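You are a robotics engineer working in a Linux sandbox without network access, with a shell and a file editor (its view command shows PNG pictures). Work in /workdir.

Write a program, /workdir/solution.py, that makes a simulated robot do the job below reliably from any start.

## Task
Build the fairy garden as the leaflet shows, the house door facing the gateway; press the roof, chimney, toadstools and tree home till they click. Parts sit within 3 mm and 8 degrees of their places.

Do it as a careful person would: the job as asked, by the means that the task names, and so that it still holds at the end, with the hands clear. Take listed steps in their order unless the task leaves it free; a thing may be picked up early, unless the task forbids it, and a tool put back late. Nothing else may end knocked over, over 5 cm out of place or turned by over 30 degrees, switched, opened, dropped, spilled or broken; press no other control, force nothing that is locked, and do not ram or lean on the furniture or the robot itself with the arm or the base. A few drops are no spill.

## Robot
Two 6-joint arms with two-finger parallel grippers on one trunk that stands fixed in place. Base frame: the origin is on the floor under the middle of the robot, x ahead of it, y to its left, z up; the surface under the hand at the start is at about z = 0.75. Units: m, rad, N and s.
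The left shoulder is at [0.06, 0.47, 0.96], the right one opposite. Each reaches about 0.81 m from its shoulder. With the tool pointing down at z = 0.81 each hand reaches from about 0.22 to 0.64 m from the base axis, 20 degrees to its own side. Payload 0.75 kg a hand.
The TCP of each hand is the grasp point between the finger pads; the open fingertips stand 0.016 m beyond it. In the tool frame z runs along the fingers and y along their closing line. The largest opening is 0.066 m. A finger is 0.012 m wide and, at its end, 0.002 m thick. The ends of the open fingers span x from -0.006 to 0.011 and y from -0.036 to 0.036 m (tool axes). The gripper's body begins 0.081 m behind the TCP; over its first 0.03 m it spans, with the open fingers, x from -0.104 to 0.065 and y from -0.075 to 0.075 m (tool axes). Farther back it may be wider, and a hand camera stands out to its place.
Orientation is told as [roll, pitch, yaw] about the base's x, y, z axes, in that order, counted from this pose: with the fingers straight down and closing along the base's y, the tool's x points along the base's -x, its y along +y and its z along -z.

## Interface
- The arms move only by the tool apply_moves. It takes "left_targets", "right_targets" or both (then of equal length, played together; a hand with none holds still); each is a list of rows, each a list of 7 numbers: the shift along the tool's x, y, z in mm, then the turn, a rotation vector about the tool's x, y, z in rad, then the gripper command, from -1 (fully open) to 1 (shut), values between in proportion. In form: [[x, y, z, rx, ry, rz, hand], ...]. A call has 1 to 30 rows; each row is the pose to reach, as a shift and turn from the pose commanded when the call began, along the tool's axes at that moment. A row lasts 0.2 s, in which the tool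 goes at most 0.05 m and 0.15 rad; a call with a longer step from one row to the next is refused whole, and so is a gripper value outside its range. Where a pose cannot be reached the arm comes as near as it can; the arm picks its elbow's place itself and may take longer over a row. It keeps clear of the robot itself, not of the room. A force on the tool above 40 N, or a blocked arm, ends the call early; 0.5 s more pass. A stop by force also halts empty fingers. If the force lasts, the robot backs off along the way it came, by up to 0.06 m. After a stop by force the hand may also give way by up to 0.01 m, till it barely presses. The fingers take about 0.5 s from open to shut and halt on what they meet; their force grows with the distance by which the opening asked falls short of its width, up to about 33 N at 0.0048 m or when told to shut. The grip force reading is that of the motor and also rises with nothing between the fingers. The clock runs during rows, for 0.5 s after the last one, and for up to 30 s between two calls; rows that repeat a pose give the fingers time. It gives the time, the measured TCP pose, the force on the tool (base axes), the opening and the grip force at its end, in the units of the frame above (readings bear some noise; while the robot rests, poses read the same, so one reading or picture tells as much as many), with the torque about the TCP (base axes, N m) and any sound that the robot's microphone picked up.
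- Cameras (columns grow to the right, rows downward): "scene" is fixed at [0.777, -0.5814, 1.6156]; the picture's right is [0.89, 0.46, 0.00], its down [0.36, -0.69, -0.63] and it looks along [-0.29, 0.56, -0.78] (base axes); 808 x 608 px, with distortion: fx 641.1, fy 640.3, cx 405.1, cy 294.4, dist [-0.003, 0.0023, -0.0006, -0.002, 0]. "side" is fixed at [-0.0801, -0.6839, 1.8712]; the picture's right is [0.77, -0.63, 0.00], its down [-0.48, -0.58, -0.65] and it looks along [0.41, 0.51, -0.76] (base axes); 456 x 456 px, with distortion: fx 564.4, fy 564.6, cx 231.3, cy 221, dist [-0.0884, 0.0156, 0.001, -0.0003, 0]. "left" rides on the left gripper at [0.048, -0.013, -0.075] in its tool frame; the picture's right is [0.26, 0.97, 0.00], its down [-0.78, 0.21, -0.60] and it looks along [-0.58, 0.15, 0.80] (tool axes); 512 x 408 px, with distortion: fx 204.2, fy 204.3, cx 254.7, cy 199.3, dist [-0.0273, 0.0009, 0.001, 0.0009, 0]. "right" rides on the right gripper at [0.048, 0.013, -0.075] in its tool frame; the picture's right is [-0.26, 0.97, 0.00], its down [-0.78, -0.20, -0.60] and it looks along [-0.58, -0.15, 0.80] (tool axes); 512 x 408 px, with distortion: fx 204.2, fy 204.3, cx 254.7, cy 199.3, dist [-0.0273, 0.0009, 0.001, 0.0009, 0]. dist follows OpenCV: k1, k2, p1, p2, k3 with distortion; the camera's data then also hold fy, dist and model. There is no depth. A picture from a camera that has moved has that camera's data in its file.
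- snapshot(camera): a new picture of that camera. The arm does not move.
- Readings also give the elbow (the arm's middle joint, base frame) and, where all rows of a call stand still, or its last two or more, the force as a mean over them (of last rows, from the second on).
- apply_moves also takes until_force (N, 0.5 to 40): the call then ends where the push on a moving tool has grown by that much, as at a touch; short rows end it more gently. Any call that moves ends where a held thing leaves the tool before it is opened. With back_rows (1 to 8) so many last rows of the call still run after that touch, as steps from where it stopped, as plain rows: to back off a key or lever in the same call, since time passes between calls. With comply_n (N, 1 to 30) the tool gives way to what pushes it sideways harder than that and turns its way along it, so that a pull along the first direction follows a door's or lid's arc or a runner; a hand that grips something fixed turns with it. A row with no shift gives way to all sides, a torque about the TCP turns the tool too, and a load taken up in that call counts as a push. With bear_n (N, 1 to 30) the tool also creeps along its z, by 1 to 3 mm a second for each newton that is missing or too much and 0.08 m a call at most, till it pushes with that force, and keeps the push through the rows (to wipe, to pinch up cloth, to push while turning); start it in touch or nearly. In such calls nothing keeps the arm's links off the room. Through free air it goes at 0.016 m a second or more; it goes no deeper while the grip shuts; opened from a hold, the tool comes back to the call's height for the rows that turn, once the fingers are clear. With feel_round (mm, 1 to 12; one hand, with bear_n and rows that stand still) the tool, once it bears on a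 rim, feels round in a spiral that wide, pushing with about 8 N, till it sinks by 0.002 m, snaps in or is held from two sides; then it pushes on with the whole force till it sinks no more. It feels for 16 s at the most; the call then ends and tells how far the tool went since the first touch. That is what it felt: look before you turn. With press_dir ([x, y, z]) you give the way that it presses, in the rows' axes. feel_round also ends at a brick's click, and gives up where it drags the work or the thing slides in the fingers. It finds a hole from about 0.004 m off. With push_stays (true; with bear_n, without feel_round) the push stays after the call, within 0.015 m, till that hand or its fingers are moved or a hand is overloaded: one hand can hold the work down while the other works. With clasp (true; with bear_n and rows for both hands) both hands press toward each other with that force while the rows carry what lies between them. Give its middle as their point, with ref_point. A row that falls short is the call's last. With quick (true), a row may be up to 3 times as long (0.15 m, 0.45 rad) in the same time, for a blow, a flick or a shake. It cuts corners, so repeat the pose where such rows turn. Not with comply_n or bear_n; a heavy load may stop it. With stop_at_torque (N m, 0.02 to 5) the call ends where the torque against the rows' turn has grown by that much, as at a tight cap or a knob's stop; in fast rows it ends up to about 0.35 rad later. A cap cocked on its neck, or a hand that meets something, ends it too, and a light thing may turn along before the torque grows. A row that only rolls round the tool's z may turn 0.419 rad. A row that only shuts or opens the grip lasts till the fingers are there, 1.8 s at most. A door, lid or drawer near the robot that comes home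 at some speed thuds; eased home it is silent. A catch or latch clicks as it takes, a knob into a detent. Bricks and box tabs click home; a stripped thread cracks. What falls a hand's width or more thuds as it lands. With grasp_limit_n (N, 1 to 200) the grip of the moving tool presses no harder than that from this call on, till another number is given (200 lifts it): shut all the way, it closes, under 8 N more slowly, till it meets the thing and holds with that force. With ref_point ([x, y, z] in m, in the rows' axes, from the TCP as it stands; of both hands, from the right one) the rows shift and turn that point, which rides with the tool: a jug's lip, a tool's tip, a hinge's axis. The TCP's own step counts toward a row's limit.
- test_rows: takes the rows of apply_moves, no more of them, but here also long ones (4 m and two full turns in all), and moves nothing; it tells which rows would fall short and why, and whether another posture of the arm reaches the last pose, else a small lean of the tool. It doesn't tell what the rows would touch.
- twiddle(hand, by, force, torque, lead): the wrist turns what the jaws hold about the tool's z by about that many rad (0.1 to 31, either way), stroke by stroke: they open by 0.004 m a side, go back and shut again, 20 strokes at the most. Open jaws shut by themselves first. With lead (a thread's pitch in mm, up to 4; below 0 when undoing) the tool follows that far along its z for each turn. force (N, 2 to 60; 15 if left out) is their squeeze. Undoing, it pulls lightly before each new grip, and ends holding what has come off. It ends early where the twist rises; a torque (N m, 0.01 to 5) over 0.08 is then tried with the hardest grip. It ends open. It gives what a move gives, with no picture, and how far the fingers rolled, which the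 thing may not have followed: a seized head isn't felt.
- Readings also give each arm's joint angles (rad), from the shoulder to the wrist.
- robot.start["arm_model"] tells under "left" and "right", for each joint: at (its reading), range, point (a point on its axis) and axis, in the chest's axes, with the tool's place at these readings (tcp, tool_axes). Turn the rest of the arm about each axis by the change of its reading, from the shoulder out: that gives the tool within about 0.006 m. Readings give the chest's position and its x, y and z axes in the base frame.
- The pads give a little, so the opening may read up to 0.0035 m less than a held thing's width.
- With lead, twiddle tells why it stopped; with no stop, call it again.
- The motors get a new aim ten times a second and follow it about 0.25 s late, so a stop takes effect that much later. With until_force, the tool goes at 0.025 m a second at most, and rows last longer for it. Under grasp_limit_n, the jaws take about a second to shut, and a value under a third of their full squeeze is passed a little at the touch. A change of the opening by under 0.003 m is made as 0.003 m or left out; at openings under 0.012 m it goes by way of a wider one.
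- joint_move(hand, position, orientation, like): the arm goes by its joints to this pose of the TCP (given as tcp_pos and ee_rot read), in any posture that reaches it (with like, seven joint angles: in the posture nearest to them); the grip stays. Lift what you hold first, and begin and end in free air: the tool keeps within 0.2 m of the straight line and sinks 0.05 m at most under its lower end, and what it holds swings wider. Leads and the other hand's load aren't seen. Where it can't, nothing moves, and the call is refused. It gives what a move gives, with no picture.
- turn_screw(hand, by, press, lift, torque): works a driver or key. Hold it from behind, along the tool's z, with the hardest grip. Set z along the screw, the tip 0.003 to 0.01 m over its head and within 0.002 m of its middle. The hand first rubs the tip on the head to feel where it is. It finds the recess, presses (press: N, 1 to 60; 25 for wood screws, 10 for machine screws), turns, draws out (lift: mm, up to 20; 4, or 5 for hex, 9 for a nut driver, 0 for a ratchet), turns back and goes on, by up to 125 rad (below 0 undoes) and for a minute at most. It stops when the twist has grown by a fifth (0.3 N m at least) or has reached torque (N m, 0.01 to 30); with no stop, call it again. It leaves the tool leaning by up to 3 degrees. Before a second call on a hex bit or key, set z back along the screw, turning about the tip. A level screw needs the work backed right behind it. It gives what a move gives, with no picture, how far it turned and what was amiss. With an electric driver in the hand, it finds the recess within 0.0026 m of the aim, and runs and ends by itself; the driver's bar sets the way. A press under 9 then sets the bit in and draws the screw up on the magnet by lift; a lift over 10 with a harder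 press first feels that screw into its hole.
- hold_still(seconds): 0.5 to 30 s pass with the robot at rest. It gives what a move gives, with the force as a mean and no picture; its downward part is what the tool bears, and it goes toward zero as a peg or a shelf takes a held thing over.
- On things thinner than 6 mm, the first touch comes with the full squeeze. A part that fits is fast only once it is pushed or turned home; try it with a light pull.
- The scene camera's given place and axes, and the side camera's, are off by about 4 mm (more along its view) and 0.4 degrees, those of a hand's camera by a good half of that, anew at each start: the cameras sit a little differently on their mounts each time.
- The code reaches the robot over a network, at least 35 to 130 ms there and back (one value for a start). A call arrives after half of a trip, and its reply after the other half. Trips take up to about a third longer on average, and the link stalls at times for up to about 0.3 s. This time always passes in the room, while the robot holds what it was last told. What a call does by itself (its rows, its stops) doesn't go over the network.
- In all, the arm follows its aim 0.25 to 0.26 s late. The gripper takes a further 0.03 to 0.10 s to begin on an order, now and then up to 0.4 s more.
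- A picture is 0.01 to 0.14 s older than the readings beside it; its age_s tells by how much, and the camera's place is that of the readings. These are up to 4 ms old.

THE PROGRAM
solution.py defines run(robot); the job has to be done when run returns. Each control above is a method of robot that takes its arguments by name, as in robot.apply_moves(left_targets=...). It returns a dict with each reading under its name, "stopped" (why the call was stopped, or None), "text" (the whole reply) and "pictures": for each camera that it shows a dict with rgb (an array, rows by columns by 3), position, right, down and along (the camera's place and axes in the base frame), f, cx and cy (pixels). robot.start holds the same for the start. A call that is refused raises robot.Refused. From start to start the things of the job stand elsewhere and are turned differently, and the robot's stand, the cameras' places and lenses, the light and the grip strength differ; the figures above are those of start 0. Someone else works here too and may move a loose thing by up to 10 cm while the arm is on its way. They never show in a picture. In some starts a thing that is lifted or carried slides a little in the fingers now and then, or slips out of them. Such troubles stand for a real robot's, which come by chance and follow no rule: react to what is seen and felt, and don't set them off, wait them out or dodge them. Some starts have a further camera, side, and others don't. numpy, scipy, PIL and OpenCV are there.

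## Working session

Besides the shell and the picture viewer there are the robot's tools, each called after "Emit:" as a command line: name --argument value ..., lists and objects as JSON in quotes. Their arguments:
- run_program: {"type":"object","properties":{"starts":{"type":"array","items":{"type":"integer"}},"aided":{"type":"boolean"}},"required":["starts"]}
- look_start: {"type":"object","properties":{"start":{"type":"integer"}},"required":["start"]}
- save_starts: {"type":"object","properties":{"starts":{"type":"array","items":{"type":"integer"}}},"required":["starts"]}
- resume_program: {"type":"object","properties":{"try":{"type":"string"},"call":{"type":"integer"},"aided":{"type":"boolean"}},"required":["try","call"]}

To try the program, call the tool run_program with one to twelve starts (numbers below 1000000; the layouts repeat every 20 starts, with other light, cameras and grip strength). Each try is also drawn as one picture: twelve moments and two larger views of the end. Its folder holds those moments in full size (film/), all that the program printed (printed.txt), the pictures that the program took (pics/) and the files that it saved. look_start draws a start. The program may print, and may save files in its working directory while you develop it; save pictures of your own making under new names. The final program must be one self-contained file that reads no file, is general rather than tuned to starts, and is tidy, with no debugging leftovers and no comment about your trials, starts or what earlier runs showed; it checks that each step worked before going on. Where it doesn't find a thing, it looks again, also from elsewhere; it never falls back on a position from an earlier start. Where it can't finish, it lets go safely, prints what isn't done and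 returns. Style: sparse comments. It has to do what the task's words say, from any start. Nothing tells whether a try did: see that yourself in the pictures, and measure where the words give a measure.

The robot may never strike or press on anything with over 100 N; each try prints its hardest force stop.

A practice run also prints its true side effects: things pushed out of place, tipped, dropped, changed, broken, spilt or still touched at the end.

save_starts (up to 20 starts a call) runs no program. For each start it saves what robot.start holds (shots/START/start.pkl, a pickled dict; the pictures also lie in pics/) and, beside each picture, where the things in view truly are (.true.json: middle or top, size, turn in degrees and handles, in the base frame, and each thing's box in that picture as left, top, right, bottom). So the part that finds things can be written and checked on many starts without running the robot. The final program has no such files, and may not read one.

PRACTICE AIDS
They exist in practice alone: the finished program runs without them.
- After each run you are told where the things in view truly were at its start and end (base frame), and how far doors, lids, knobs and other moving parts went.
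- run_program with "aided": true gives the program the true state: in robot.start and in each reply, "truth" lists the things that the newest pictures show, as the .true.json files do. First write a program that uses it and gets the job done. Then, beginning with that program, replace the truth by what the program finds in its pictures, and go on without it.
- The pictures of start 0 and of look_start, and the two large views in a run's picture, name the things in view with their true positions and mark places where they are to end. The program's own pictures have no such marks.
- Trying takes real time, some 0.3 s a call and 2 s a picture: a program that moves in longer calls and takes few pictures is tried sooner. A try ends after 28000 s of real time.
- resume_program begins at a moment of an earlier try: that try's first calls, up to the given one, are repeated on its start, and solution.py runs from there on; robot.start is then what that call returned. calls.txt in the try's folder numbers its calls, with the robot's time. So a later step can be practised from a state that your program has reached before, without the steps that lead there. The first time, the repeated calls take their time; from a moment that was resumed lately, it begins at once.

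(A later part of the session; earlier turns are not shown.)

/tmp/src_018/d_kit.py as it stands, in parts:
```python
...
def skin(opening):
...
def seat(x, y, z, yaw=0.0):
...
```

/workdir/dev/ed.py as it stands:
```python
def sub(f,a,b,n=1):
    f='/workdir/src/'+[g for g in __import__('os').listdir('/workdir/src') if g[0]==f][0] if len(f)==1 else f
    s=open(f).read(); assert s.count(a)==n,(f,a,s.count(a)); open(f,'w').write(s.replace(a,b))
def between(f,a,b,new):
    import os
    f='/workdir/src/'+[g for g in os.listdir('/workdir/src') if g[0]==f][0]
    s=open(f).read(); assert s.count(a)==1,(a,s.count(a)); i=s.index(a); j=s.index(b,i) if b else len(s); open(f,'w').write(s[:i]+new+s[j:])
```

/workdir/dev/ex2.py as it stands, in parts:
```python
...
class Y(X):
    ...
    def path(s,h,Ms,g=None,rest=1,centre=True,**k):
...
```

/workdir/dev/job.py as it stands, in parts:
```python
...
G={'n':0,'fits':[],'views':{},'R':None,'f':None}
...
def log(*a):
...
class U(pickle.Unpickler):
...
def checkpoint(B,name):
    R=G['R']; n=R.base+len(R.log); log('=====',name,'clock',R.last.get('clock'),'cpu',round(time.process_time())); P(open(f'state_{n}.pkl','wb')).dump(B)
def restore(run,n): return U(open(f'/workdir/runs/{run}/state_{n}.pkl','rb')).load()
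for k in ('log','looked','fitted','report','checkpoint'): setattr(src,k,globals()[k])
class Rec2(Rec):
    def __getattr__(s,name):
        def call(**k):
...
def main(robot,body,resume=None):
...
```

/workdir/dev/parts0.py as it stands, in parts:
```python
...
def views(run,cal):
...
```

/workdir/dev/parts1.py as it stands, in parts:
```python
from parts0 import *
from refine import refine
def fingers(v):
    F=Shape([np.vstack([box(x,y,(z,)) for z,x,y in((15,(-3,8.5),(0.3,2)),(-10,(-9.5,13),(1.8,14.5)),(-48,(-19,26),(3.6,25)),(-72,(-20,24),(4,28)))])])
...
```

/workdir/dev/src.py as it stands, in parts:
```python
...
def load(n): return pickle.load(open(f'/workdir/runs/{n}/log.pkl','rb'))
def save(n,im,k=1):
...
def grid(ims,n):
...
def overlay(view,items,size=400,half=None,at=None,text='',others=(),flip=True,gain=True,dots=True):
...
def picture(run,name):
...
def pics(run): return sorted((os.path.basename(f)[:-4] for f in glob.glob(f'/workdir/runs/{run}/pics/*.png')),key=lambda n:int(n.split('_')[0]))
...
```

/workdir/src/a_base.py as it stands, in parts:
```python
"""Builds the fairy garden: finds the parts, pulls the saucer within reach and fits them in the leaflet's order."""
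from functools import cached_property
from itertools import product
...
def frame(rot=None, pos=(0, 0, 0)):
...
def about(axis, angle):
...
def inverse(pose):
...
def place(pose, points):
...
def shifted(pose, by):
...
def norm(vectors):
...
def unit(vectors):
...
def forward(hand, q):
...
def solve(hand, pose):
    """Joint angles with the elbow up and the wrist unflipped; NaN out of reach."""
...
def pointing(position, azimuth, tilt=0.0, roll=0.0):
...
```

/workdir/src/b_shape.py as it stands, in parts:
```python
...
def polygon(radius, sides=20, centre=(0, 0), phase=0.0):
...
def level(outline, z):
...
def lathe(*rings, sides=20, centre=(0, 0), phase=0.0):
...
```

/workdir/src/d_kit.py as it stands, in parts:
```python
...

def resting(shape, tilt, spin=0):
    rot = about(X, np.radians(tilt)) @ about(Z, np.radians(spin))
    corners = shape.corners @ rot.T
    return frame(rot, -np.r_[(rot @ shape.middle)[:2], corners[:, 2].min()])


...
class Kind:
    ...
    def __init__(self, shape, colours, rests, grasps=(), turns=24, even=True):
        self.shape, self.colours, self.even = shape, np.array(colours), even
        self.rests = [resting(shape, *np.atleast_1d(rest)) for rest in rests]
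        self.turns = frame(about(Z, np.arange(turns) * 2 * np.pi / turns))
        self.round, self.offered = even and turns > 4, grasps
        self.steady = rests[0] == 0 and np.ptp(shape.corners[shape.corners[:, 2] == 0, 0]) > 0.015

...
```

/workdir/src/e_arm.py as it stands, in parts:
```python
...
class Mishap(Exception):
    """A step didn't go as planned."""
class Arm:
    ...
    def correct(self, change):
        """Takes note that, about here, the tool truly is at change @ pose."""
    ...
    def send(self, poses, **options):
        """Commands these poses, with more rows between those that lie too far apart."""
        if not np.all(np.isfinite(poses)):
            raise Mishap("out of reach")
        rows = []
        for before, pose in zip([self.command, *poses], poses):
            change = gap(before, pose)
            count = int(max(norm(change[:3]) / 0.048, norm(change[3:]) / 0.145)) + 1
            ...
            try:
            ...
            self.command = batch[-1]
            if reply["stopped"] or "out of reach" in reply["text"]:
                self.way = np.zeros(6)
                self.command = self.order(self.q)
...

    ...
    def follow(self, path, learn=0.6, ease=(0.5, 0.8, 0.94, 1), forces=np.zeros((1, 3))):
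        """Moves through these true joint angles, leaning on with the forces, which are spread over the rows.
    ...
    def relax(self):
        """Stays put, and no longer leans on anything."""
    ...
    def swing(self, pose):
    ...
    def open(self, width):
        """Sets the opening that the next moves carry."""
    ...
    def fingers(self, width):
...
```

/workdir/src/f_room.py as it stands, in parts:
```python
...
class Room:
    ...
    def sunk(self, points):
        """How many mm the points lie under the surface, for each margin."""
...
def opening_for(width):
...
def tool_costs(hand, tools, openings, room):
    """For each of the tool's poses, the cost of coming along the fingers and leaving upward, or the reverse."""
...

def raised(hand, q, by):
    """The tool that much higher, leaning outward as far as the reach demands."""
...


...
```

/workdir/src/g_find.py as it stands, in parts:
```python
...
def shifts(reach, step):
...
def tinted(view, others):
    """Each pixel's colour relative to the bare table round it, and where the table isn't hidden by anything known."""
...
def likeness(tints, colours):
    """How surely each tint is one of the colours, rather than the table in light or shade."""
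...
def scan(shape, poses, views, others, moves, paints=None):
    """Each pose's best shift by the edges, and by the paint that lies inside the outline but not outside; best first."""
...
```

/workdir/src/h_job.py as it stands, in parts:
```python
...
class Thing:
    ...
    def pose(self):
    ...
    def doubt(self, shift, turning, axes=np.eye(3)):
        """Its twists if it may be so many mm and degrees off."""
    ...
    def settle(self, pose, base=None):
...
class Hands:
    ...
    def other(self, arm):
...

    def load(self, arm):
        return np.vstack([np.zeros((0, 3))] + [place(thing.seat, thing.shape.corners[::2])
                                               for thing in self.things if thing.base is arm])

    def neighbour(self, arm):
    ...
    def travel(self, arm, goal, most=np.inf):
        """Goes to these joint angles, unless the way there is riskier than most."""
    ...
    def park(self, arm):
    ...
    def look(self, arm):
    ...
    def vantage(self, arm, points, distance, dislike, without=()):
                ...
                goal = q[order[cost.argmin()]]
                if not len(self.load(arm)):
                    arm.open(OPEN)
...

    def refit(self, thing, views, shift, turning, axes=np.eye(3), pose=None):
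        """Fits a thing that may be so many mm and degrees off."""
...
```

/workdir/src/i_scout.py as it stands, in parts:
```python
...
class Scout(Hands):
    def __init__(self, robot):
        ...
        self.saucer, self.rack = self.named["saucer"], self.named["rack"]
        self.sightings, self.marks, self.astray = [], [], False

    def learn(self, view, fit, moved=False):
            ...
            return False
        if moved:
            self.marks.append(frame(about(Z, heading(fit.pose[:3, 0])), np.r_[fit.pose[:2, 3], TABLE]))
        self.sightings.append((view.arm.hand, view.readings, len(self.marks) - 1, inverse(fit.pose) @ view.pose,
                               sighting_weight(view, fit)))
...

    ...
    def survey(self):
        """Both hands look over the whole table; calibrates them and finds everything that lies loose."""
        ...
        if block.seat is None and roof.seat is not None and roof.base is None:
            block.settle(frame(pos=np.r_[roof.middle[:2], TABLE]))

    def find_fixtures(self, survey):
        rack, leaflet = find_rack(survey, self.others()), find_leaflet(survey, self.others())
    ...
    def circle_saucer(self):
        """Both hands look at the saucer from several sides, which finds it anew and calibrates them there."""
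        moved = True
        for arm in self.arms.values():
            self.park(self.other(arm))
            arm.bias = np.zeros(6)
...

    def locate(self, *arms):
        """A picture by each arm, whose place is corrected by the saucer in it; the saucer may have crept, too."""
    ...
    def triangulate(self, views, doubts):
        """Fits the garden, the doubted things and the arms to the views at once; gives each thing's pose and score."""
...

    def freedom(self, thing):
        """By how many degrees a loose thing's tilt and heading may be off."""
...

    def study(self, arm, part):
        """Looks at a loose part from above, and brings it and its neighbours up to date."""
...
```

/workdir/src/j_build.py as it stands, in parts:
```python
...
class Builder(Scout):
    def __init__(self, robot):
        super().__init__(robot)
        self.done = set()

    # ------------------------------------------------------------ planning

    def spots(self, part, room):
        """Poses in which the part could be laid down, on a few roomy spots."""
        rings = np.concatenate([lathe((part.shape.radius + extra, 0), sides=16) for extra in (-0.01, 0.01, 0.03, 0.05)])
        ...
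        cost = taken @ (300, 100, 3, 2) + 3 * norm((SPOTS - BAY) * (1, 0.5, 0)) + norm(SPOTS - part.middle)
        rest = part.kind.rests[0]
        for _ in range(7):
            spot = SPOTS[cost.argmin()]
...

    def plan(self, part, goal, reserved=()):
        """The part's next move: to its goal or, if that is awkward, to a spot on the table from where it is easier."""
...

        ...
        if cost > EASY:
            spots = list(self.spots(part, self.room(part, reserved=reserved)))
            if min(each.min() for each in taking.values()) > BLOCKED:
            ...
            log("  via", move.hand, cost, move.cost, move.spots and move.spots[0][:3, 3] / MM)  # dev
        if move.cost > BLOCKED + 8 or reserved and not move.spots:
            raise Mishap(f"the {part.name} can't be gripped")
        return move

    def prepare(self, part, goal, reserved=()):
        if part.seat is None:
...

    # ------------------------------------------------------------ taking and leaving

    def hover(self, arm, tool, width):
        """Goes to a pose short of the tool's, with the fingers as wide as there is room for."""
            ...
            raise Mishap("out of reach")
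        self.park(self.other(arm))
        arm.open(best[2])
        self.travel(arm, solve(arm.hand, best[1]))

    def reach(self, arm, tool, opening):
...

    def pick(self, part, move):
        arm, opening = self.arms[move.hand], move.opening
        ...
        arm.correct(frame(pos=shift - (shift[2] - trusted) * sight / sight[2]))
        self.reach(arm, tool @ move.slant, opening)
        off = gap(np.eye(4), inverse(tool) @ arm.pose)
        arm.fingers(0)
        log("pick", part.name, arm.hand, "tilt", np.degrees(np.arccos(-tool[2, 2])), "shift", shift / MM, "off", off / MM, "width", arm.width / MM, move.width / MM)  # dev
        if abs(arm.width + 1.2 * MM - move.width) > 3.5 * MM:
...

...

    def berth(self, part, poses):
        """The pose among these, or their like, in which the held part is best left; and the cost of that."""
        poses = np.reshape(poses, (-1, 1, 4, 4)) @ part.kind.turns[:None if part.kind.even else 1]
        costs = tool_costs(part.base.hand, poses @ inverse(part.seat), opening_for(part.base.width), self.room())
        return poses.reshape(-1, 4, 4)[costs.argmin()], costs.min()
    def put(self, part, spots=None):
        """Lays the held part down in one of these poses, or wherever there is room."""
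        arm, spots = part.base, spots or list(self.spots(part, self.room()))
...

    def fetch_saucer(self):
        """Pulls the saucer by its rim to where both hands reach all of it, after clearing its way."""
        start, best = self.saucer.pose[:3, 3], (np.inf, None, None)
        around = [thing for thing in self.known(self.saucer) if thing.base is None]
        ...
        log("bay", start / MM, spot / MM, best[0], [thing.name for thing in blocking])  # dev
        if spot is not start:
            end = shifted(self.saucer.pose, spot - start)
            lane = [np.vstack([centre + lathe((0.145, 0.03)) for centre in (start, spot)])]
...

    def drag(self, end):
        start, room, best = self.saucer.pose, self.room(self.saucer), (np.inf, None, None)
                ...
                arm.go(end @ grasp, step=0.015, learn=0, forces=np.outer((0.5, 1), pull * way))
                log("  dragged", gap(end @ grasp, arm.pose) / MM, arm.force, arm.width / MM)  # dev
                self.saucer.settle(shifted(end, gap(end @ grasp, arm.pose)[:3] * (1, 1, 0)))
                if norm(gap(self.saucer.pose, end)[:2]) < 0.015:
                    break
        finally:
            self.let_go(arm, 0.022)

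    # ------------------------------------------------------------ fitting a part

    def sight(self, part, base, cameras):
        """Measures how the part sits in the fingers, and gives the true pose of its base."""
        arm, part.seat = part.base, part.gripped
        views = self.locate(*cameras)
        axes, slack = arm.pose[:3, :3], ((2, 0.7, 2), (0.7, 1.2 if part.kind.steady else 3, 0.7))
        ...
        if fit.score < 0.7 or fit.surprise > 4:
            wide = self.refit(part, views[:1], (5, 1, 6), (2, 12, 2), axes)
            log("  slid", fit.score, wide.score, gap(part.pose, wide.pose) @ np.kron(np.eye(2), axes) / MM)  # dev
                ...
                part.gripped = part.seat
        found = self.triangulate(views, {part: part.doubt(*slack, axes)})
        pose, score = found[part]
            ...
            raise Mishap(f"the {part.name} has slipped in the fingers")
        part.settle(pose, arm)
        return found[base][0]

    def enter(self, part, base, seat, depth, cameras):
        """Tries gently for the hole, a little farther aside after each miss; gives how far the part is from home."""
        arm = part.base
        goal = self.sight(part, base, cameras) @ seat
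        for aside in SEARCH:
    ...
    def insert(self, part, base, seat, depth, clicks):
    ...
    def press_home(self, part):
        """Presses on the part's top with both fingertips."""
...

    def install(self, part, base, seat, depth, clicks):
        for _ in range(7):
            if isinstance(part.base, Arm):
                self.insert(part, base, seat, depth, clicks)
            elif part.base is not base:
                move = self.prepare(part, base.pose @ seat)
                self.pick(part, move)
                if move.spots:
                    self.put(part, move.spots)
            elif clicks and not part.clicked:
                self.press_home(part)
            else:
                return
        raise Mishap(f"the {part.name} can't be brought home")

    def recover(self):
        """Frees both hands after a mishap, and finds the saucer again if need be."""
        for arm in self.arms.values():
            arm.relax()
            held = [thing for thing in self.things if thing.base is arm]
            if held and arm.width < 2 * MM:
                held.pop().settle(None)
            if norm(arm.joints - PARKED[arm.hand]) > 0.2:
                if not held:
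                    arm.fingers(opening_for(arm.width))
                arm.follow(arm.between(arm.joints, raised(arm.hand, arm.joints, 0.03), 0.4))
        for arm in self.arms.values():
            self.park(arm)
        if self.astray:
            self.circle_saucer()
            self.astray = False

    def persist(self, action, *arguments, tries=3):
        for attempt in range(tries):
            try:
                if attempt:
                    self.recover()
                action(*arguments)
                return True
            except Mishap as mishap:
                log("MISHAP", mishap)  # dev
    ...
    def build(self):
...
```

View /workdir/v/a.png

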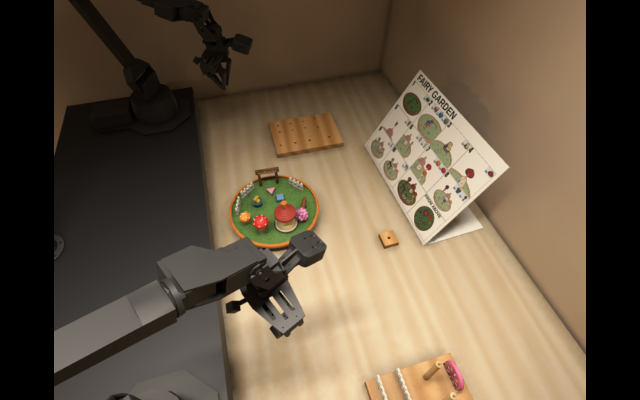

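```bash
cd /workdir; grep -n "left True 0.87 \[.* 5.7 " runs/02[345]*/dev.txt | cut -c1-200; python - <<'E'
import sys; sys.path.insert(0,'dev')
from ed import *
sub('a','from functools import cached_property','import re\nfrom functools import cached_property')
sub('e','''            if reply["stopped"] or "out of reach" in reply["text"]:
''','''            short = np.array(re.findall(r"short by ([\\d.]+) m and ([\\d.]+) rad", reply["text"]), float).reshape(-1, 2)
            if reply["stopped"] or np.any(short > (0.008, 0.06)):
''')
sub('j','''                log("  dragged", gap(end @ grasp, arm.pose) / MM, arm.force, arm.width / MM)  # dev
                self.saucer.settle(shifted(end, gap(end @ grasp, arm.pose)[:3] * (1, 1, 0)))
                if norm(gap(self.saucer.pose, end)[:2]) < 0.015:
                    break
        finally:
''','''                log("  dragged", gap(end @ grasp, arm.pose) / MM, arm.force, arm.width / MM)  # dev
                if norm(gap(end @ grasp, arm.pose)[:2]) < 0.015:
                    break
        finally:
            self.saucer.settle(shifted(start, gap(start @ grasp, arm.pose)[:3] * (1, 1, 0)))
            self.astray = True
''')
sub('i','''    def freedom(self, thing):''','''    def regain(self, part, views):
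        """The pose of a held part that may have turned or slid between the fingers."""
        arm, others = part.base, self.others(part)
        pad, axes = arm.pose @ frame(pos=(PAD, 0, TIP - 4 * MM)), arm.pose[:3, :3]
        poses = pad @ frame(about(Y, np.radians(np.arange(-60, 61, 4)))) @ inverse(pad) @ part.pose
        paints = [likeness(tinted(view, self.others())[0], part.kind.colours) for view in views]
        found = scan(part.shape, poses, views, others, shifts(0.01, 0.00125)[:, (0, 2, 1)] @ axes.T, paints)
        fits = [self.refit(part, views, (1, 0.7, 1), (1, 2, 1), axes, pose) for pose in [part.pose] + [pose for _, pose in found[:4]]]
        ratings = [fit.score + scan(part.shape, [fit.pose], views, others, shifts(MM, MM), paints)[0][0] for fit in fits]
        log("  regain", *ratings, gap(part.pose, fits[np.argmax(ratings)].pose) @ np.kron(np.eye(2), axes) / MM)  # dev
        ratings[0] += 0.05
        return fits[np.argmax(ratings)].pose

    def freedom(self, thing):''')
E
cat > dev/rp.py <<'E'
# offline replay from a checkpoint with the recorded replies: rp(run,n) -> Builder
from job import *
class Replay:
    class Refused(Exception): pass
    def __init__(s,run,n):
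        s.start,s.all=load(run); s.run=run; s.base=n; s.log=[]; s.truth=None; s.last=s.start
        s.names=[x for x in pics(run) if x[:3]!='000']; s.k=sum(c['name']=='snapshot' for c in s.all[:n]); G['n']=s.k; s.stop=None
    def __getattr__(s,name):
        def call(**k):
            i=s.base+len(s.log); c=s.all[i]
            if c['name']!=name or i==s.stop: raise StopIteration(f'diverged at {i}: {name} vs {c["name"]}')
            s.log.append(c); r=dict(c['r']); s.truth=r.get('truth') or s.truth
            if name=='snapshot': r['pictures']={k['camera']:picture(s.run,s.names[s.k])}; s.k+=1
            return r
        return call
def rp(run,n,stop=None):
    R=G['R']=Replay(run,n); R.stop=stop; src.checkpoint=lambda *a:None
    return restore(run,n) if n else Builder(R)
E
cat > dev/t.py <<'E'
from rp import *
B=rp('025_start63',634)
ims=[]
def sight(self,part,base,cameras):
    part.seat=part.gripped; views=self.locate(*cameras); t=time.time(); P=self.regain(part,views); print(time.time()-t)
    save('a',grid([overlay(v,[(part.shape,P)],400) for v in views],2)); raise SystemExit
Builder.sight=sight
B.build()
E
export OMP_NUM_THREADS=1 OPENBLAS_NUM_THREADS=1; python dev/t.py
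```

```text
runs/025_start61/dev.txt:198: 591 p145   left True 0.87 [-0.3 0.1 5.7 2.6 5.9 -5.7] | true-est [0.5 -0.6 0.6] yaw -35 tilt 0 z 52.0
 637 p150 study tree 1.33/1 1.31/1 1.23/6 1.22/6 1.16/7
 637 p150   examine 0.70
 637 p150 direct tree left 3.22 left 0.2 0.5 right inf 0.5
 637 p150   risk left 12.90 26 False
 647 p151 pick tree left tilt 42.97 shift [-1.8 -1.4 4.9] off [-1.3 -1.4 1.3 6.7 -0.2 3.3] width 10.80 12.00
 648 p151   risk left 21.93 34 False
 653 p153   regain 0.58 0.94 0.98 0.89 0.98 [-2.5 -0.3 -9.8 3.4 -390.2 -15.4]
0.47270917892456055
```

View /workdir/v/a.png

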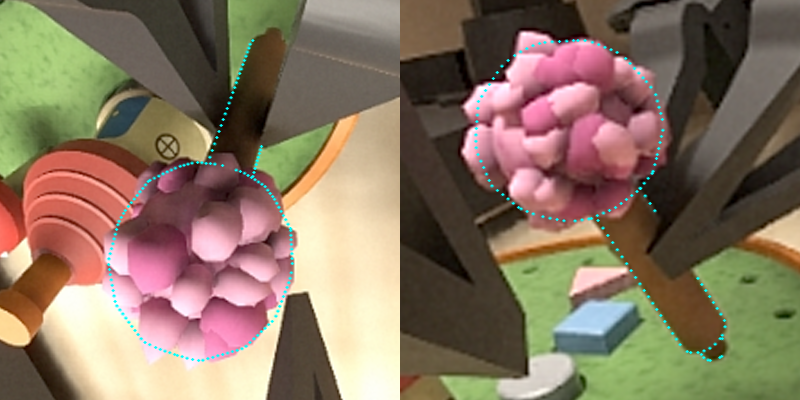

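```bash
cd /workdir; cp -r src /tmp/src_025b; python - <<'E'
import sys; sys.path.insert(0,'dev')
from ed import *
sub('i','''        """The pose of a held part that may have turned or slid between the fingers."""''','''        """Searches for a held part that may have turned or slid between the fingers."""''')
sub('i','''        ratings[0] += 0.05
        return fits[np.argmax(ratings)].pose
''','''        if max(ratings) > ratings[0] + 0.05:
            part.settle(fits[np.argmax(ratings)].pose, arm)
            part.gripped = part.seat
''')
between('j','''            wide = self.refit(part, views[:1], (5, 1, 6)''','''        found = self.triangulate(views, {part: part.doubt(*slack''','''            self.regain(part, views)
''')
sub('j','''        part.settle(pose, arm)
        return found[base][0]
''','''        part.settle(pose, arm)
        if self.berth(part, goal, 1)[1] > BLOCKED + 10:
            raise Mishap(f"the {part.name} has turned in the fingers")
        return found[base][0] @ seat
''')
sub('j','''    def sight(self, part, base, cameras):
        """Measures how the part sits in the fingers, and gives the true pose of its base."""
        arm, part.seat = part.base, part.gripped
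''','''    def sight(self, part, base, seat, cameras):
        """Measures how the part sits in the fingers, and gives the true pose of its seat on the base."""
        arm, goal, part.seat = part.base, base.pose @ seat, part.gripped
''')
sub('j','self.sight(part, base, cameras) @ seat','self.sight(part, base, seat, cameras)',2)
sub('j','''    def berth(self, part, poses):
        """The pose among these, or their like, in which the held part is best left; and the cost of that."""
        poses = np.reshape(poses, (-1, 1, 4, 4)) @ part.kind.turns[:None if part.kind.even else 1]
''','''    def berth(self, part, poses, turns=None):
        """The pose among these, or their like, in which the held part is best left; and the cost of that."""
        poses = np.reshape(poses, (-1, 1, 4, 4)) @ part.kind.turns[:turns if part.kind.even else 1]
''')
sub('j','''    def spots(self, part, room):
        """Poses in which the part could be laid down, on a few roomy spots."""''','''    def spots(self, part, room, rest):
        """Poses in which the part could be laid down that way, on a few roomy spots."""''')
sub('j','''        rest = part.kind.rests[0]
        for _ in range(7):''','''        for _ in range(7):''')
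sub('j','list(self.spots(part, self.room(part, reserved=reserved)))','list(self.spots(part, self.room(part, reserved=reserved), kind.rests[0]))')
between('j','''        """Lays the held part down in one of these poses''','''        self.park(self.other(arm))
        self.travel(arm, solve(arm.hand, shifted(pose, 0.025 * Z) @ inverse(part.seat)))''','''        """Lays the held part down in one of these poses, else wherever there is room, else just as it hangs."""
        arm, room = part.base, self.room()
        hanging = resting(part.shape, DOWN @ part.seat[:3, :3])
        for poses in (spots or [], *(list(self.spots(part, room, rest)) for rest in (part.kind.rests[0], hanging))):
            pose, cost = self.berth(part, poses) if poses else (None, np.inf)
            if cost < BLOCKED + 8:
                break
        if cost == np.inf:
            raise Mishap(f"there is no room to lay the {part.name} down")
''')
sub('d','''def resting(shape, tilt, spin=0):
    rot = about(X, np.radians(tilt)) @ about(Z, np.radians(spin))
    corners = shape.corners @ rot.T
    return frame(rot, -np.r_[(rot @ shape.middle)[:2], corners[:, 2].min()])
''','''def tipped(tilt, spin=0):
    return about(X, np.radians(tilt)) @ about(Z, np.radians(spin))


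def resting(shape, rot):
    return frame(rot, -np.r_[(rot @ shape.middle)[:2], (shape.corners @ rot[2]).min()])
''')
sub('d','resting(shape, *np.atleast_1d(rest))','resting(shape, tipped(*np.atleast_1d(rest)))')
# the saucer
sub('j','''        self.done = set()
''','''        self.done, self.moored = set(), None
''')
between('j','''    def fetch_saucer(self):''','''        start, best = self.saucer.pose[:3, 3]''','''    def mind_saucer(self):
        """Sees to it that the saucer is known and stands where both hands reach all of it."""
        for _ in range(4):
            if self.saucer.seat is None or self.rack.seat is None or self.astray > 1:
                self.empty_hands()
                self.survey()
            elif self.astray:
                self.circle_saucer()
            if self.moored is not None and norm(self.saucer.middle - self.moored) < 0.02:
                return
            self.empty_hands()
            self.fetch_saucer()
        raise Mishap("the saucer can't be brought within reach")

    def fetch_saucer(self):
        """Pulls the saucer by its rim toward the bay, if that is worth it, after clearing its way."""
''')
between('j','''        if spot is not start:
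            end =''','''    def drag(self''','''        if spot is start:
            self.moored, self.astray = self.saucer.middle, int(not self.circled)
            return
        end = shifted(self.saucer.pose, spot - start)
        lane = [np.vstack([centre + lathe((0.145, 0.03)) for centre in (start, spot)])]
        for part in blocking:
            self.shift(part, end @ frame(pos=0.03 * Z), lane)
        self.drag(end)

''')
sub('j','''            self.astray = True
''','''            self.astray = 1
''')
sub('i','''            self.astray = True
''','''            self.astray = 1
''')
sub('i','''self.sightings, self.marks, self.astray = [], [], False''','''self.sightings, self.marks = [], []
        self.astray = 2''')
E
grep -n "astray" src/*.py
```

```text
src/i_scout.py:47:        self.astray = 2
src/i_scout.py:151:            self.astray = 1
src/j_build.py:157:            if self.saucer.seat is None or self.rack.seat is None or self.astray > 1:
src/j_build.py:160:            elif self.astray:
src/j_build.py:183:            self.moored, self.astray = self.saucer.middle, int(not self.circled)
src/j_build.py:217:            self.astray = 1
src/j_build.py:342:        if self.astray:
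src/j_build.py:344:            self.astray = False
```

```bash
cd /workdir; python - <<'E'
import sys; sys.path.insert(0,'dev')
from ed import *
sub('i','''        self.astray = 2''','''        self.lost = self.astray = True''')
sub('i','''            self.astray = 1
''','''            self.astray = True
''')
sub('j','''            self.astray = 1
''','''            self.astray = True
''')
sub('i','''            block.settle(frame(pos=np.r_[roof.middle[:2], TABLE]))
''','''            block.settle(frame(pos=np.r_[roof.middle[:2], TABLE]))
        self.lost = self.astray = False
''')
sub('i','''        if moved:
            raise Mishap("the saucer isn't where it was")
''','''        self.lost = self.astray = moved
        if moved:
            raise Mishap("the saucer isn't where it was")
''')
sub('i','''        moved = True
        for arm in self.arms.values():
            self.park(self.other(arm))''','''        moved = True
        for arm in (arm for arm in self.arms.values() if not self.held(arm)):
            self.park(self.other(arm))''')
sub('h','''    def load(self, arm):
        return np.vstack([np.zeros((0, 3))] + [place(thing.seat, thing.shape.corners[::2])
                                               for thing in self.things if thing.base is arm])
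''','''    def held(self, arm):
        return [thing for thing in self.things if thing.base is arm]

    def load(self, arm):
        return np.vstack([np.zeros((0, 3))] + [place(thing.seat, thing.shape.corners[::2]) for thing in self.held(arm)])
''')
sub('h','if not len(self.load(arm)):','if not self.held(arm):')
between('j','''            if self.saucer.seat is None or self.rack.seat is None or self.astray > 1:''','''                self.empty_hands()
                self.survey()''','''            if self.lost:
''')
sub('j','''            if self.moored is not None and norm(self.saucer.middle - self.moored) < 0.02:''','''            if self.moored is not None and norm((self.saucer.middle - self.moored)[:2]) < 0.025:''')
between('j','''        if spot is start:
            self.moored''','''    def drag(self''','''        if spot is not start:
            end = shifted(self.saucer.pose, spot - start)
            lane = [np.vstack([centre + lathe((0.145, 0.03)) for centre in (start, spot)])]
            for part in blocking:
                self.take(part, end @ frame(pos=0.03 * Z), lane)
            self.drag(end)
        self.moored, self.astray = spot, True

''')
sub('j','''        if move.cost > BLOCKED + 8 or reserved and not move.spots:
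            raise Mishap(f"the {part.name} can't be gripped")
        return move
''','''        if reserved and not move.spots and move.cost < BLOCKED:
            raise Mishap(f"there is no room to lay the {part.name} down")
        return move
''')
between('j','''    def prepare(self, part, goal, reserved=()):''','''    # ------------------------------------------------------------ taking and leaving''','''    def take(self, part, goal, reserved=()):
        """Finds the part, frees it if need be and picks it up; lays it down again if that is the plan."""
        if part.seat is None:
            self.survey()
        if part.seat is None:
            raise Mishap(f"the {part.name} isn't to be seen")
        for rakes_left in (3, 2, 1, 0):
            if part.base is None:
                self.study(self.arms["left" if part.middle[1] > 0 else "right"], part)
            move = self.plan(part, goal, reserved)
            if move.cost < BLOCKED or part.base or not rakes_left or not self.rake(part):
                break
        if move.cost > BLOCKED + 8 or reserved and not move.spots:
            raise Mishap(f"the {part.name} can't be gripped")
        self.pick(part, move)
        if move.spots:
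            self.put(part, move.spots)

''')
between('j','''    def pick(self, part, move):''','''        self.reach(arm, tool @ move.slant, opening)''','''    def aim(self, arm, part, grasp, opening):
        """Hovers short of the grasp, corrects the arm by a look at the part and gives the part's pose."""
        self.hover(arm, part.pose @ grasp, opening)
        view = self.look(arm)
        fit = self.refit(part, [view], (4, 4, 3), np.multiply(self.freedom(part), 0.6))
        if fit.score < 0.45:
            raise Mishap(f"the {part.name} has moved")
        seen = place(fit.pose, part.shape.middle)[0]
        shift, sight = part.middle - seen, seen - view.eye
        # the apparent size tells the height less well than the arm does, save for a roof that may stand on its block
        trusted = shift[2] if part.kind is ROOF else np.clip(shift[2] / 2, -2.5 * MM, 2.5 * MM)
        arm.correct(frame(pos=shift - (shift[2] - trusted) * sight / sight[2]))
        log("  aim", fit.score, shift / MM)  # dev
        return shifted(fit.pose, shift)

    def rake(self, part):
        """Draws a part away from what it lies against with the shut fingertips, if they get at it."""
        cost, hand, tool, way = raking(part.shape, part.pose, self.room(part))
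        log("rake", hand, cost, way, (place(tool, np.array([PAD, 0, TIP]))[0] - part.middle) / MM)  # dev
        if cost > BLOCKED + 8:
            return False
        arm, grasp = self.arms[hand], inverse(part.pose) @ tool
        self.reach(arm, self.aim(arm, part, grasp, 0) @ grasp, 0)
        arm.go(shifted(arm.pose, 0.02 * way), step=0.003, learn=0)
        arm.go(shifted(arm.pose, 0.03 * Z), step=0.01)
        part.settle(shifted(part.pose, 0.012 * way))
        return True

    def pick(self, part, move):
        arm, opening = self.arms[move.hand], move.opening
        tool = self.aim(arm, part, move.grasp @ move.slant, opening) @ move.grasp
''')
sub('j','"shift", shift / MM, "off"','"off"')
sub('f','''def raised(hand, q, by):''','''def raking(shape, pose, room):
    """Where the fingertips get lowest behind a part, to draw it the way that is clearest: cost, hand, tool's pose, way."""
    random, count = np.random.default_rng(0), 8000
    corners, middle, ways = place(pose, shape.corners), place(pose, shape.middle)[0], level(polygon(1, 24), 0)
    swept = corners * (1, 1, 0) + (TABLE + 0.005) * Z + np.array([6, 12, 20, 30])[:, None, None, None] * MM * ways[:, None]
    outward = unit(middle - SHOULDER["left" if middle[1] > 0 else "right"])
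    way = ways[np.argmin((room.sunk(swept) > 0).mean((0, 2, 3)) + 0.01 * ways @ outward)]
    tips = middle * (1, 1, 0) - np.outer(random.uniform(0, ((middle - corners) @ way).max() + 0.008, count), way)
    tips[:, 2] = random.uniform(TABLE + 0.004, corners[:, 2].max(), count)
    turned = pointing(tips, random.uniform(0, 2 * np.pi, count), random.uniform(-0.9, 0.9, count))
    tools = turned @ frame(about(X, random.uniform(-0.3, 0.3, count))) @ frame(pos=(-PAD, 0, -TIP))
    points = place(inverse(pose) @ tools, skin(0)[SKIN[:, 2] > -0.005])
    tools = tools[np.array([shape.depth(each).max() for each in points]) < 1.5 * MM]
    costs = np.array([tool_costs(hand, tools, 0, room) for hand in HANDS])
    height = place(tools, skin(0))[..., 2].min(1) - corners[:, 2].max()
    hand, best = np.unravel_index(np.argmin(costs + 1500 * height), costs.shape)
    return costs[hand, best], HANDS[hand], tools[best], way


def raised(hand, q, by):''')
between('j','''    def install(self, part, base, seat, depth, clicks):''',None,'''    def install(self, part, base, seat, depth, clicks):
        for _ in range(7):
            self.mind_saucer()
            if isinstance(part.base, Arm):
                self.insert(part, base, seat, depth, clicks)
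            elif part.base is not base:
                self.empty_hands()
                self.take(part, base.pose @ seat)
            elif clicks and not part.clicked:
                self.press_home(part)
            else:
                return
        raise Mishap(f"the {part.name} can't be brought home")

    def empty_hands(self):
        for arm in self.arms.values():
            for part in self.held(arm):
                self.put(part)

    def recover(self):
        """Brings both hands clear after a mishap."""
        for arm in self.arms.values():
            arm.relax()
            for part in self.held(arm) if arm.width < 2 * MM else ():
                part.settle(None)
            if norm(arm.joints - PARKED[arm.hand]) > 0.2:
                if not self.held(arm):
                    arm.fingers(opening_for(arm.width))
                arm.follow(arm.between(arm.joints, raised(arm.hand, arm.joints, 0.03), 0.4))
        for arm in self.arms.values():
            self.park(arm)

    def persist(self, tries, action, *arguments):
        for _ in range(tries):
            try:
                if self.upset:
                    self.recover()
                self.upset = False
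                action(*arguments)
                return True
            except Mishap as mishap:
                log("MISHAP", mishap)  # dev
                self.upset = True
        return False

    def begin(self):
        for arm in self.arms.values():
            arm.swing(forward(arm.hand, PARKED[arm.hand]))

    def build(self):
        for name, _, base, seat, depth, clicks in STEPS if self.persist(5, self.mind_saucer) else ():
            if name not in self.done and (base == "saucer" or base in self.done):
                checkpoint(self, name)  # dev
                if self.persist(4, self.install, self.named[name], self.named[base], seat, depth * MM, clicks):
                    self.done.add(name)
        self.persist(3, self.empty_hands)
        for arm in self.arms.values():
            self.persist(3, self.park, arm)
''')
sub('j','self.done, self.moored = set(), None','self.done, self.moored, self.upset = set(), None, False')
sub('dev/job.py','''def restore(run,n): return U(open(f'/workdir/runs/{run}/state_{n}.pkl','rb')).load()''','''def restore(run,n):
    B=U(open(f'/workdir/runs/{run}/state_{n}.pkl','rb')).load()
    for k,v in dict(lost=False,upset=False,moored=B.saucer.middle).items(): B.__dict__.setdefault(k,v)
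    return B''')
E
ls runs/025_start62/state*| tr '\n' ' '; grep -n "=====" runs/025_start62/dev.txt | head -8
cat > dev/t.py <<'E'
from rp import *
B=rp('025_start62',int(sys.argv[1]))
p=B.named['chimney']; t=time.time()
c,h,T,way=raking(p.shape,p.pose,B.room(p)); print(time.time()-t,c,h,way,p.middle,(place(T,np.array([PAD,0,TIP]))[0]-p.middle)/MM,T[:3,:3].round(2))
E
```

```text
runs/025_start62/state_130.pkl runs/025_start62/state_168.pkl runs/025_start62/state_205.pkl runs/025_start62/state_248.pkl runs/025_start62/state_303.pkl runs/025_start62/state_325.pkl runs/025_start62/state_362.pkl runs/025_start62/state_424.pkl runs/025_start62/state_459.pkl runs/025_start62/state_495.pkl runs/025_start62/state_532.pkl runs/025_start62/state_570.pkl runs/025_start62/state_630.pkl runs/025_start62/state_665.pkl runs/025_start62/state_699.pkl runs/025_start62/state_93.pkl 24:  93 p29  ===== round stone clock 163.00 cpu 32
35: 130 p37  ===== square stone clock 202.80 cpu 33
48: 168 p45  ===== three-sided stone clock 251.00 cpu 35
59: 205 p53  ===== house clock 301.10 cpu 37
74: 248 p64  ===== roof clock 367.60 cpu 41
93: 303 p74  ===== chimney clock 434.50 cpu 44
112: 325 p77  ===== tall stalk clock 476.30 cpu 47
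125: 362 p85  ===== short stalk clock 519.80 cpu 49
```

```bash
cd /workdir; export OMP_NUM_THREADS=1 OPENBLAS_NUM_THREADS=1; python dev/t.py 303; cat > solution.py <<'E'
import os; os.environ['OMP_NUM_THREADS']=os.environ['OPENBLAS_NUM_THREADS']='1'
import sys; sys.path.insert(0,'/workdir/dev')
from job import *
def body(B):
    for n,_,base,seat,depth,clicks in STEPS[5:6]: B.persist(3,B.install,B.named[n],B.named[base],seat,depth*MM,clicks)
def run(robot): main(robot,body,('025_start62',303))
E
```

```text
0.32924485206604004 2.3663845220178947 left [-0.26 -0.97  0.  ] [0.64 0.2  0.76] [0.82 3.05 8.48] [[ 0.7   0.36  0.62]
 [ 0.2  -0.93  0.32]
 [ 0.69 -0.1  -0.72]]
```

Emit:
resume_program --try "025_start62" --call 303 --aided true

```text
start 62: the program ran to its end; ended at 573 s after 101 calls; force stops 0; side effects: none; picture: runs/026_start62/film.png
truly, at the start (base frame, m): garden saucer middle [0.545, 0.04, 0.767], turned -90.0 degrees; pot house middle [0.39, -0.376, 0.777], turned 60.0 degrees; round stepping stone middle [0.403, -0.165, 0.758], turned -168.0 degrees; square stepping stone middle [0.471, -0.336, 0.758], turned -114.0 degrees; three-sided stepping stone middle [0.374, -0.112, 0.758], turned 67.0 degrees; little flower pot middle [0.632, -0.289, 0.769], turned -145.0 degrees; fence panel middle [0.45, 0.34, 0.78], turned -90.0 degrees; fence panel middle [0.495, 0.34, 0.78], turned -90.0 degrees; fence panel middle [0.54, 0.34, 0.78], turned -90.0 degrees; garden gateway middle [0.585, 0.34, 0.798], turned -90.0 degrees; house roof middle [0.613, -0.146, 0.771], turned 2.0 degrees; chimney middle [0.638, 0.206, 0.756], turned -124.0 degrees; tall stalk middle [0.379, 0.17, 0.757], turned 103.0 degrees; red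 toadstool cap middle [0.435, -0.239, 0.76], turned -95.0 degrees; short stalk middle [0.592, 0.416, 0.757], turned 179.0 degrees; orange toadstool cap middle [0.492, -0.217, 0.759], turned 163.0 degrees
truly, at the end (base frame, m): garden saucer middle [0.356, 0.057, 0.767], turned -87.0 degrees; pot house middle [0.412, 0.085, 0.798], turned -82.0 degrees; round stepping stone middle [0.357, 0.083, 0.779], turned -73.0 degrees; square stepping stone middle [0.32, 0.077, 0.779], turned 4.0 degrees; three-sided stepping stone middle [0.288, 0.05, 0.779], turned 153.0 degrees; little flower pot middle [0.632, -0.289, 0.769], turned -145.0 degrees; fence panel middle [0.45, 0.34, 0.78], turned -90.0 degrees; fence panel middle [0.495, 0.34, 0.78], turned -90.0 degrees; fence panel middle [0.54, 0.34, 0.78], turned -90.0 degrees; garden gateway middle [0.585, 0.34, 0.798], turned -90.0 degrees; house roof middle [0.412, 0.085, 0.837], turned 97.0 degrees; chimney middle [0.412, 0.085, 0.861], turned -113.0 degrees; tall stalk middle [0.27, 0.272, 0.758], turned -156.0 degrees; red toadstool cap middle [0.435, -0.239, 0.76], turned -95.0 degrees; short stalk middle [0.592, 0.416, 0.757], turned 179.0 degrees; orange toadstool cap middle [0.492, -0.217, 0.759], turned 163.0 degrees
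```

```bash
cd /workdir; cut -c1-170 runs/026_start62/dev.txt | grep -v ' press ' | head -40
```

```text
 306 p1   study chimney 1.63/2 1.09/4 1.03/1 0.71/7 0.44/150
 306 p1     examine 0.88
 306 p1   direct chimney left inf left 43.3 0.0 right inf 0.3
 306 p1     wedged left 30.10 [-4.0 5.1 -2.0 23.6 41.5 140.0] 0.01 0.03
 306 p1     via left 0 30.10 [390.0 -136.7 755.1]
 306 p1   rake left 2.36 [-0.5 -0.9 0.0] [1.9 3.2 8.6]
 309 p2     aim 0.86 [-0.0 1.0 -0.9]
 320 p3   study chimney 1.70/9 1.15/11 1.01/7 0.76/11
 320 p3     examine 0.88
 320 p3   direct chimney left inf left 41.4 0.0 right inf 0.3
 320 p3     wedged left 3.40 [-3.8 -4.7 -1.6 1.9 29.5 73.1] 0.01 0.03
 320 p3     via left 0 3.40 [390.0 -136.7 755.1]
 322 p4     aim 0.90 [1.1 -0.0 -1.1]
 330 p4   pick chimney left tilt 34.40 off [-4.9 -4.8 -3.5 -0.6 28.4 72.6] width 13.50 14.80
 339 p4   put chimney [0.5 -0.4 -0.8 2.1 -0.0 -1.6] [-4.8 2.8 4.4]
 344 p5   study chimney 1.70/4 1.08/3 1.02/1 0.90/9 0.16/114
 344 p5     examine 0.88
 344 p5   direct chimney left inf left 0.2 0.0 right inf 0.3
 344 p5     via left 3.75 0.87 [294.9 -137.7 755.1]
 346 p6     aim 0.90 [1.0 0.2 -1.2]
 354 p6   pick chimney left tilt 31.00 off [-2.1 2.9 0.9 8.5 2.8 -13.9] width 13.50 14.80
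 361 p6   put chimney [-0.2 -0.2 -1.1 -1.3 15.5 -6.8] [-1.2 3.3 1.8]
 367 p7   study chimney 1.52/2 1.49/2 0.56/371 0.78/6 0.43/390
 367 p7     examine 0.77
 367 p7   direct chimney right 0.92 left 0.5 0.0 right 0.0 0.3
 369 p8     aim 0.79 [0.1 0.7 -0.7]
 377 p8   pick chimney right tilt 39.12 off [-0.4 -0.4 -1.5 3.2 4.2 -3.4] width 13.20 14.80
 382 p10    in hand 0.87 [2.8 -0.4 0.4 -1.6 -22.3 1.4] [0.4 -0.1 0.5]
 390 p12    in hand 0.89 [1.7 -0.6 0.1 -0.8 -23.4 0.6] [0.4 -0.1 0.4]
 392 p12    at [0.0 0.0] [0.1 -1.5 0.3 -9.1 11.1 -5.4] | true-est [-0.5 -0.1 0.2] yaw -26 tilt 0 z 105.0
 395 p12    in [0.1 0.6 1.5 -1.1 8.6 1.5] [-0.2 -0.1 1.9]
 398 p12     # heard snap
 404 p14    left True 0.85 [0.2 0.1 0.4 1.7 -1.2 0.4] | true-est [-0.0 -0.6 0.7] yaw -26 tilt 0 z 97.0
 404 p14  END clock 573.20 cpu 7 MB 299
```

```bash
cd /workdir; cp dev/full.py solution.py
```

```text
(no output)
```

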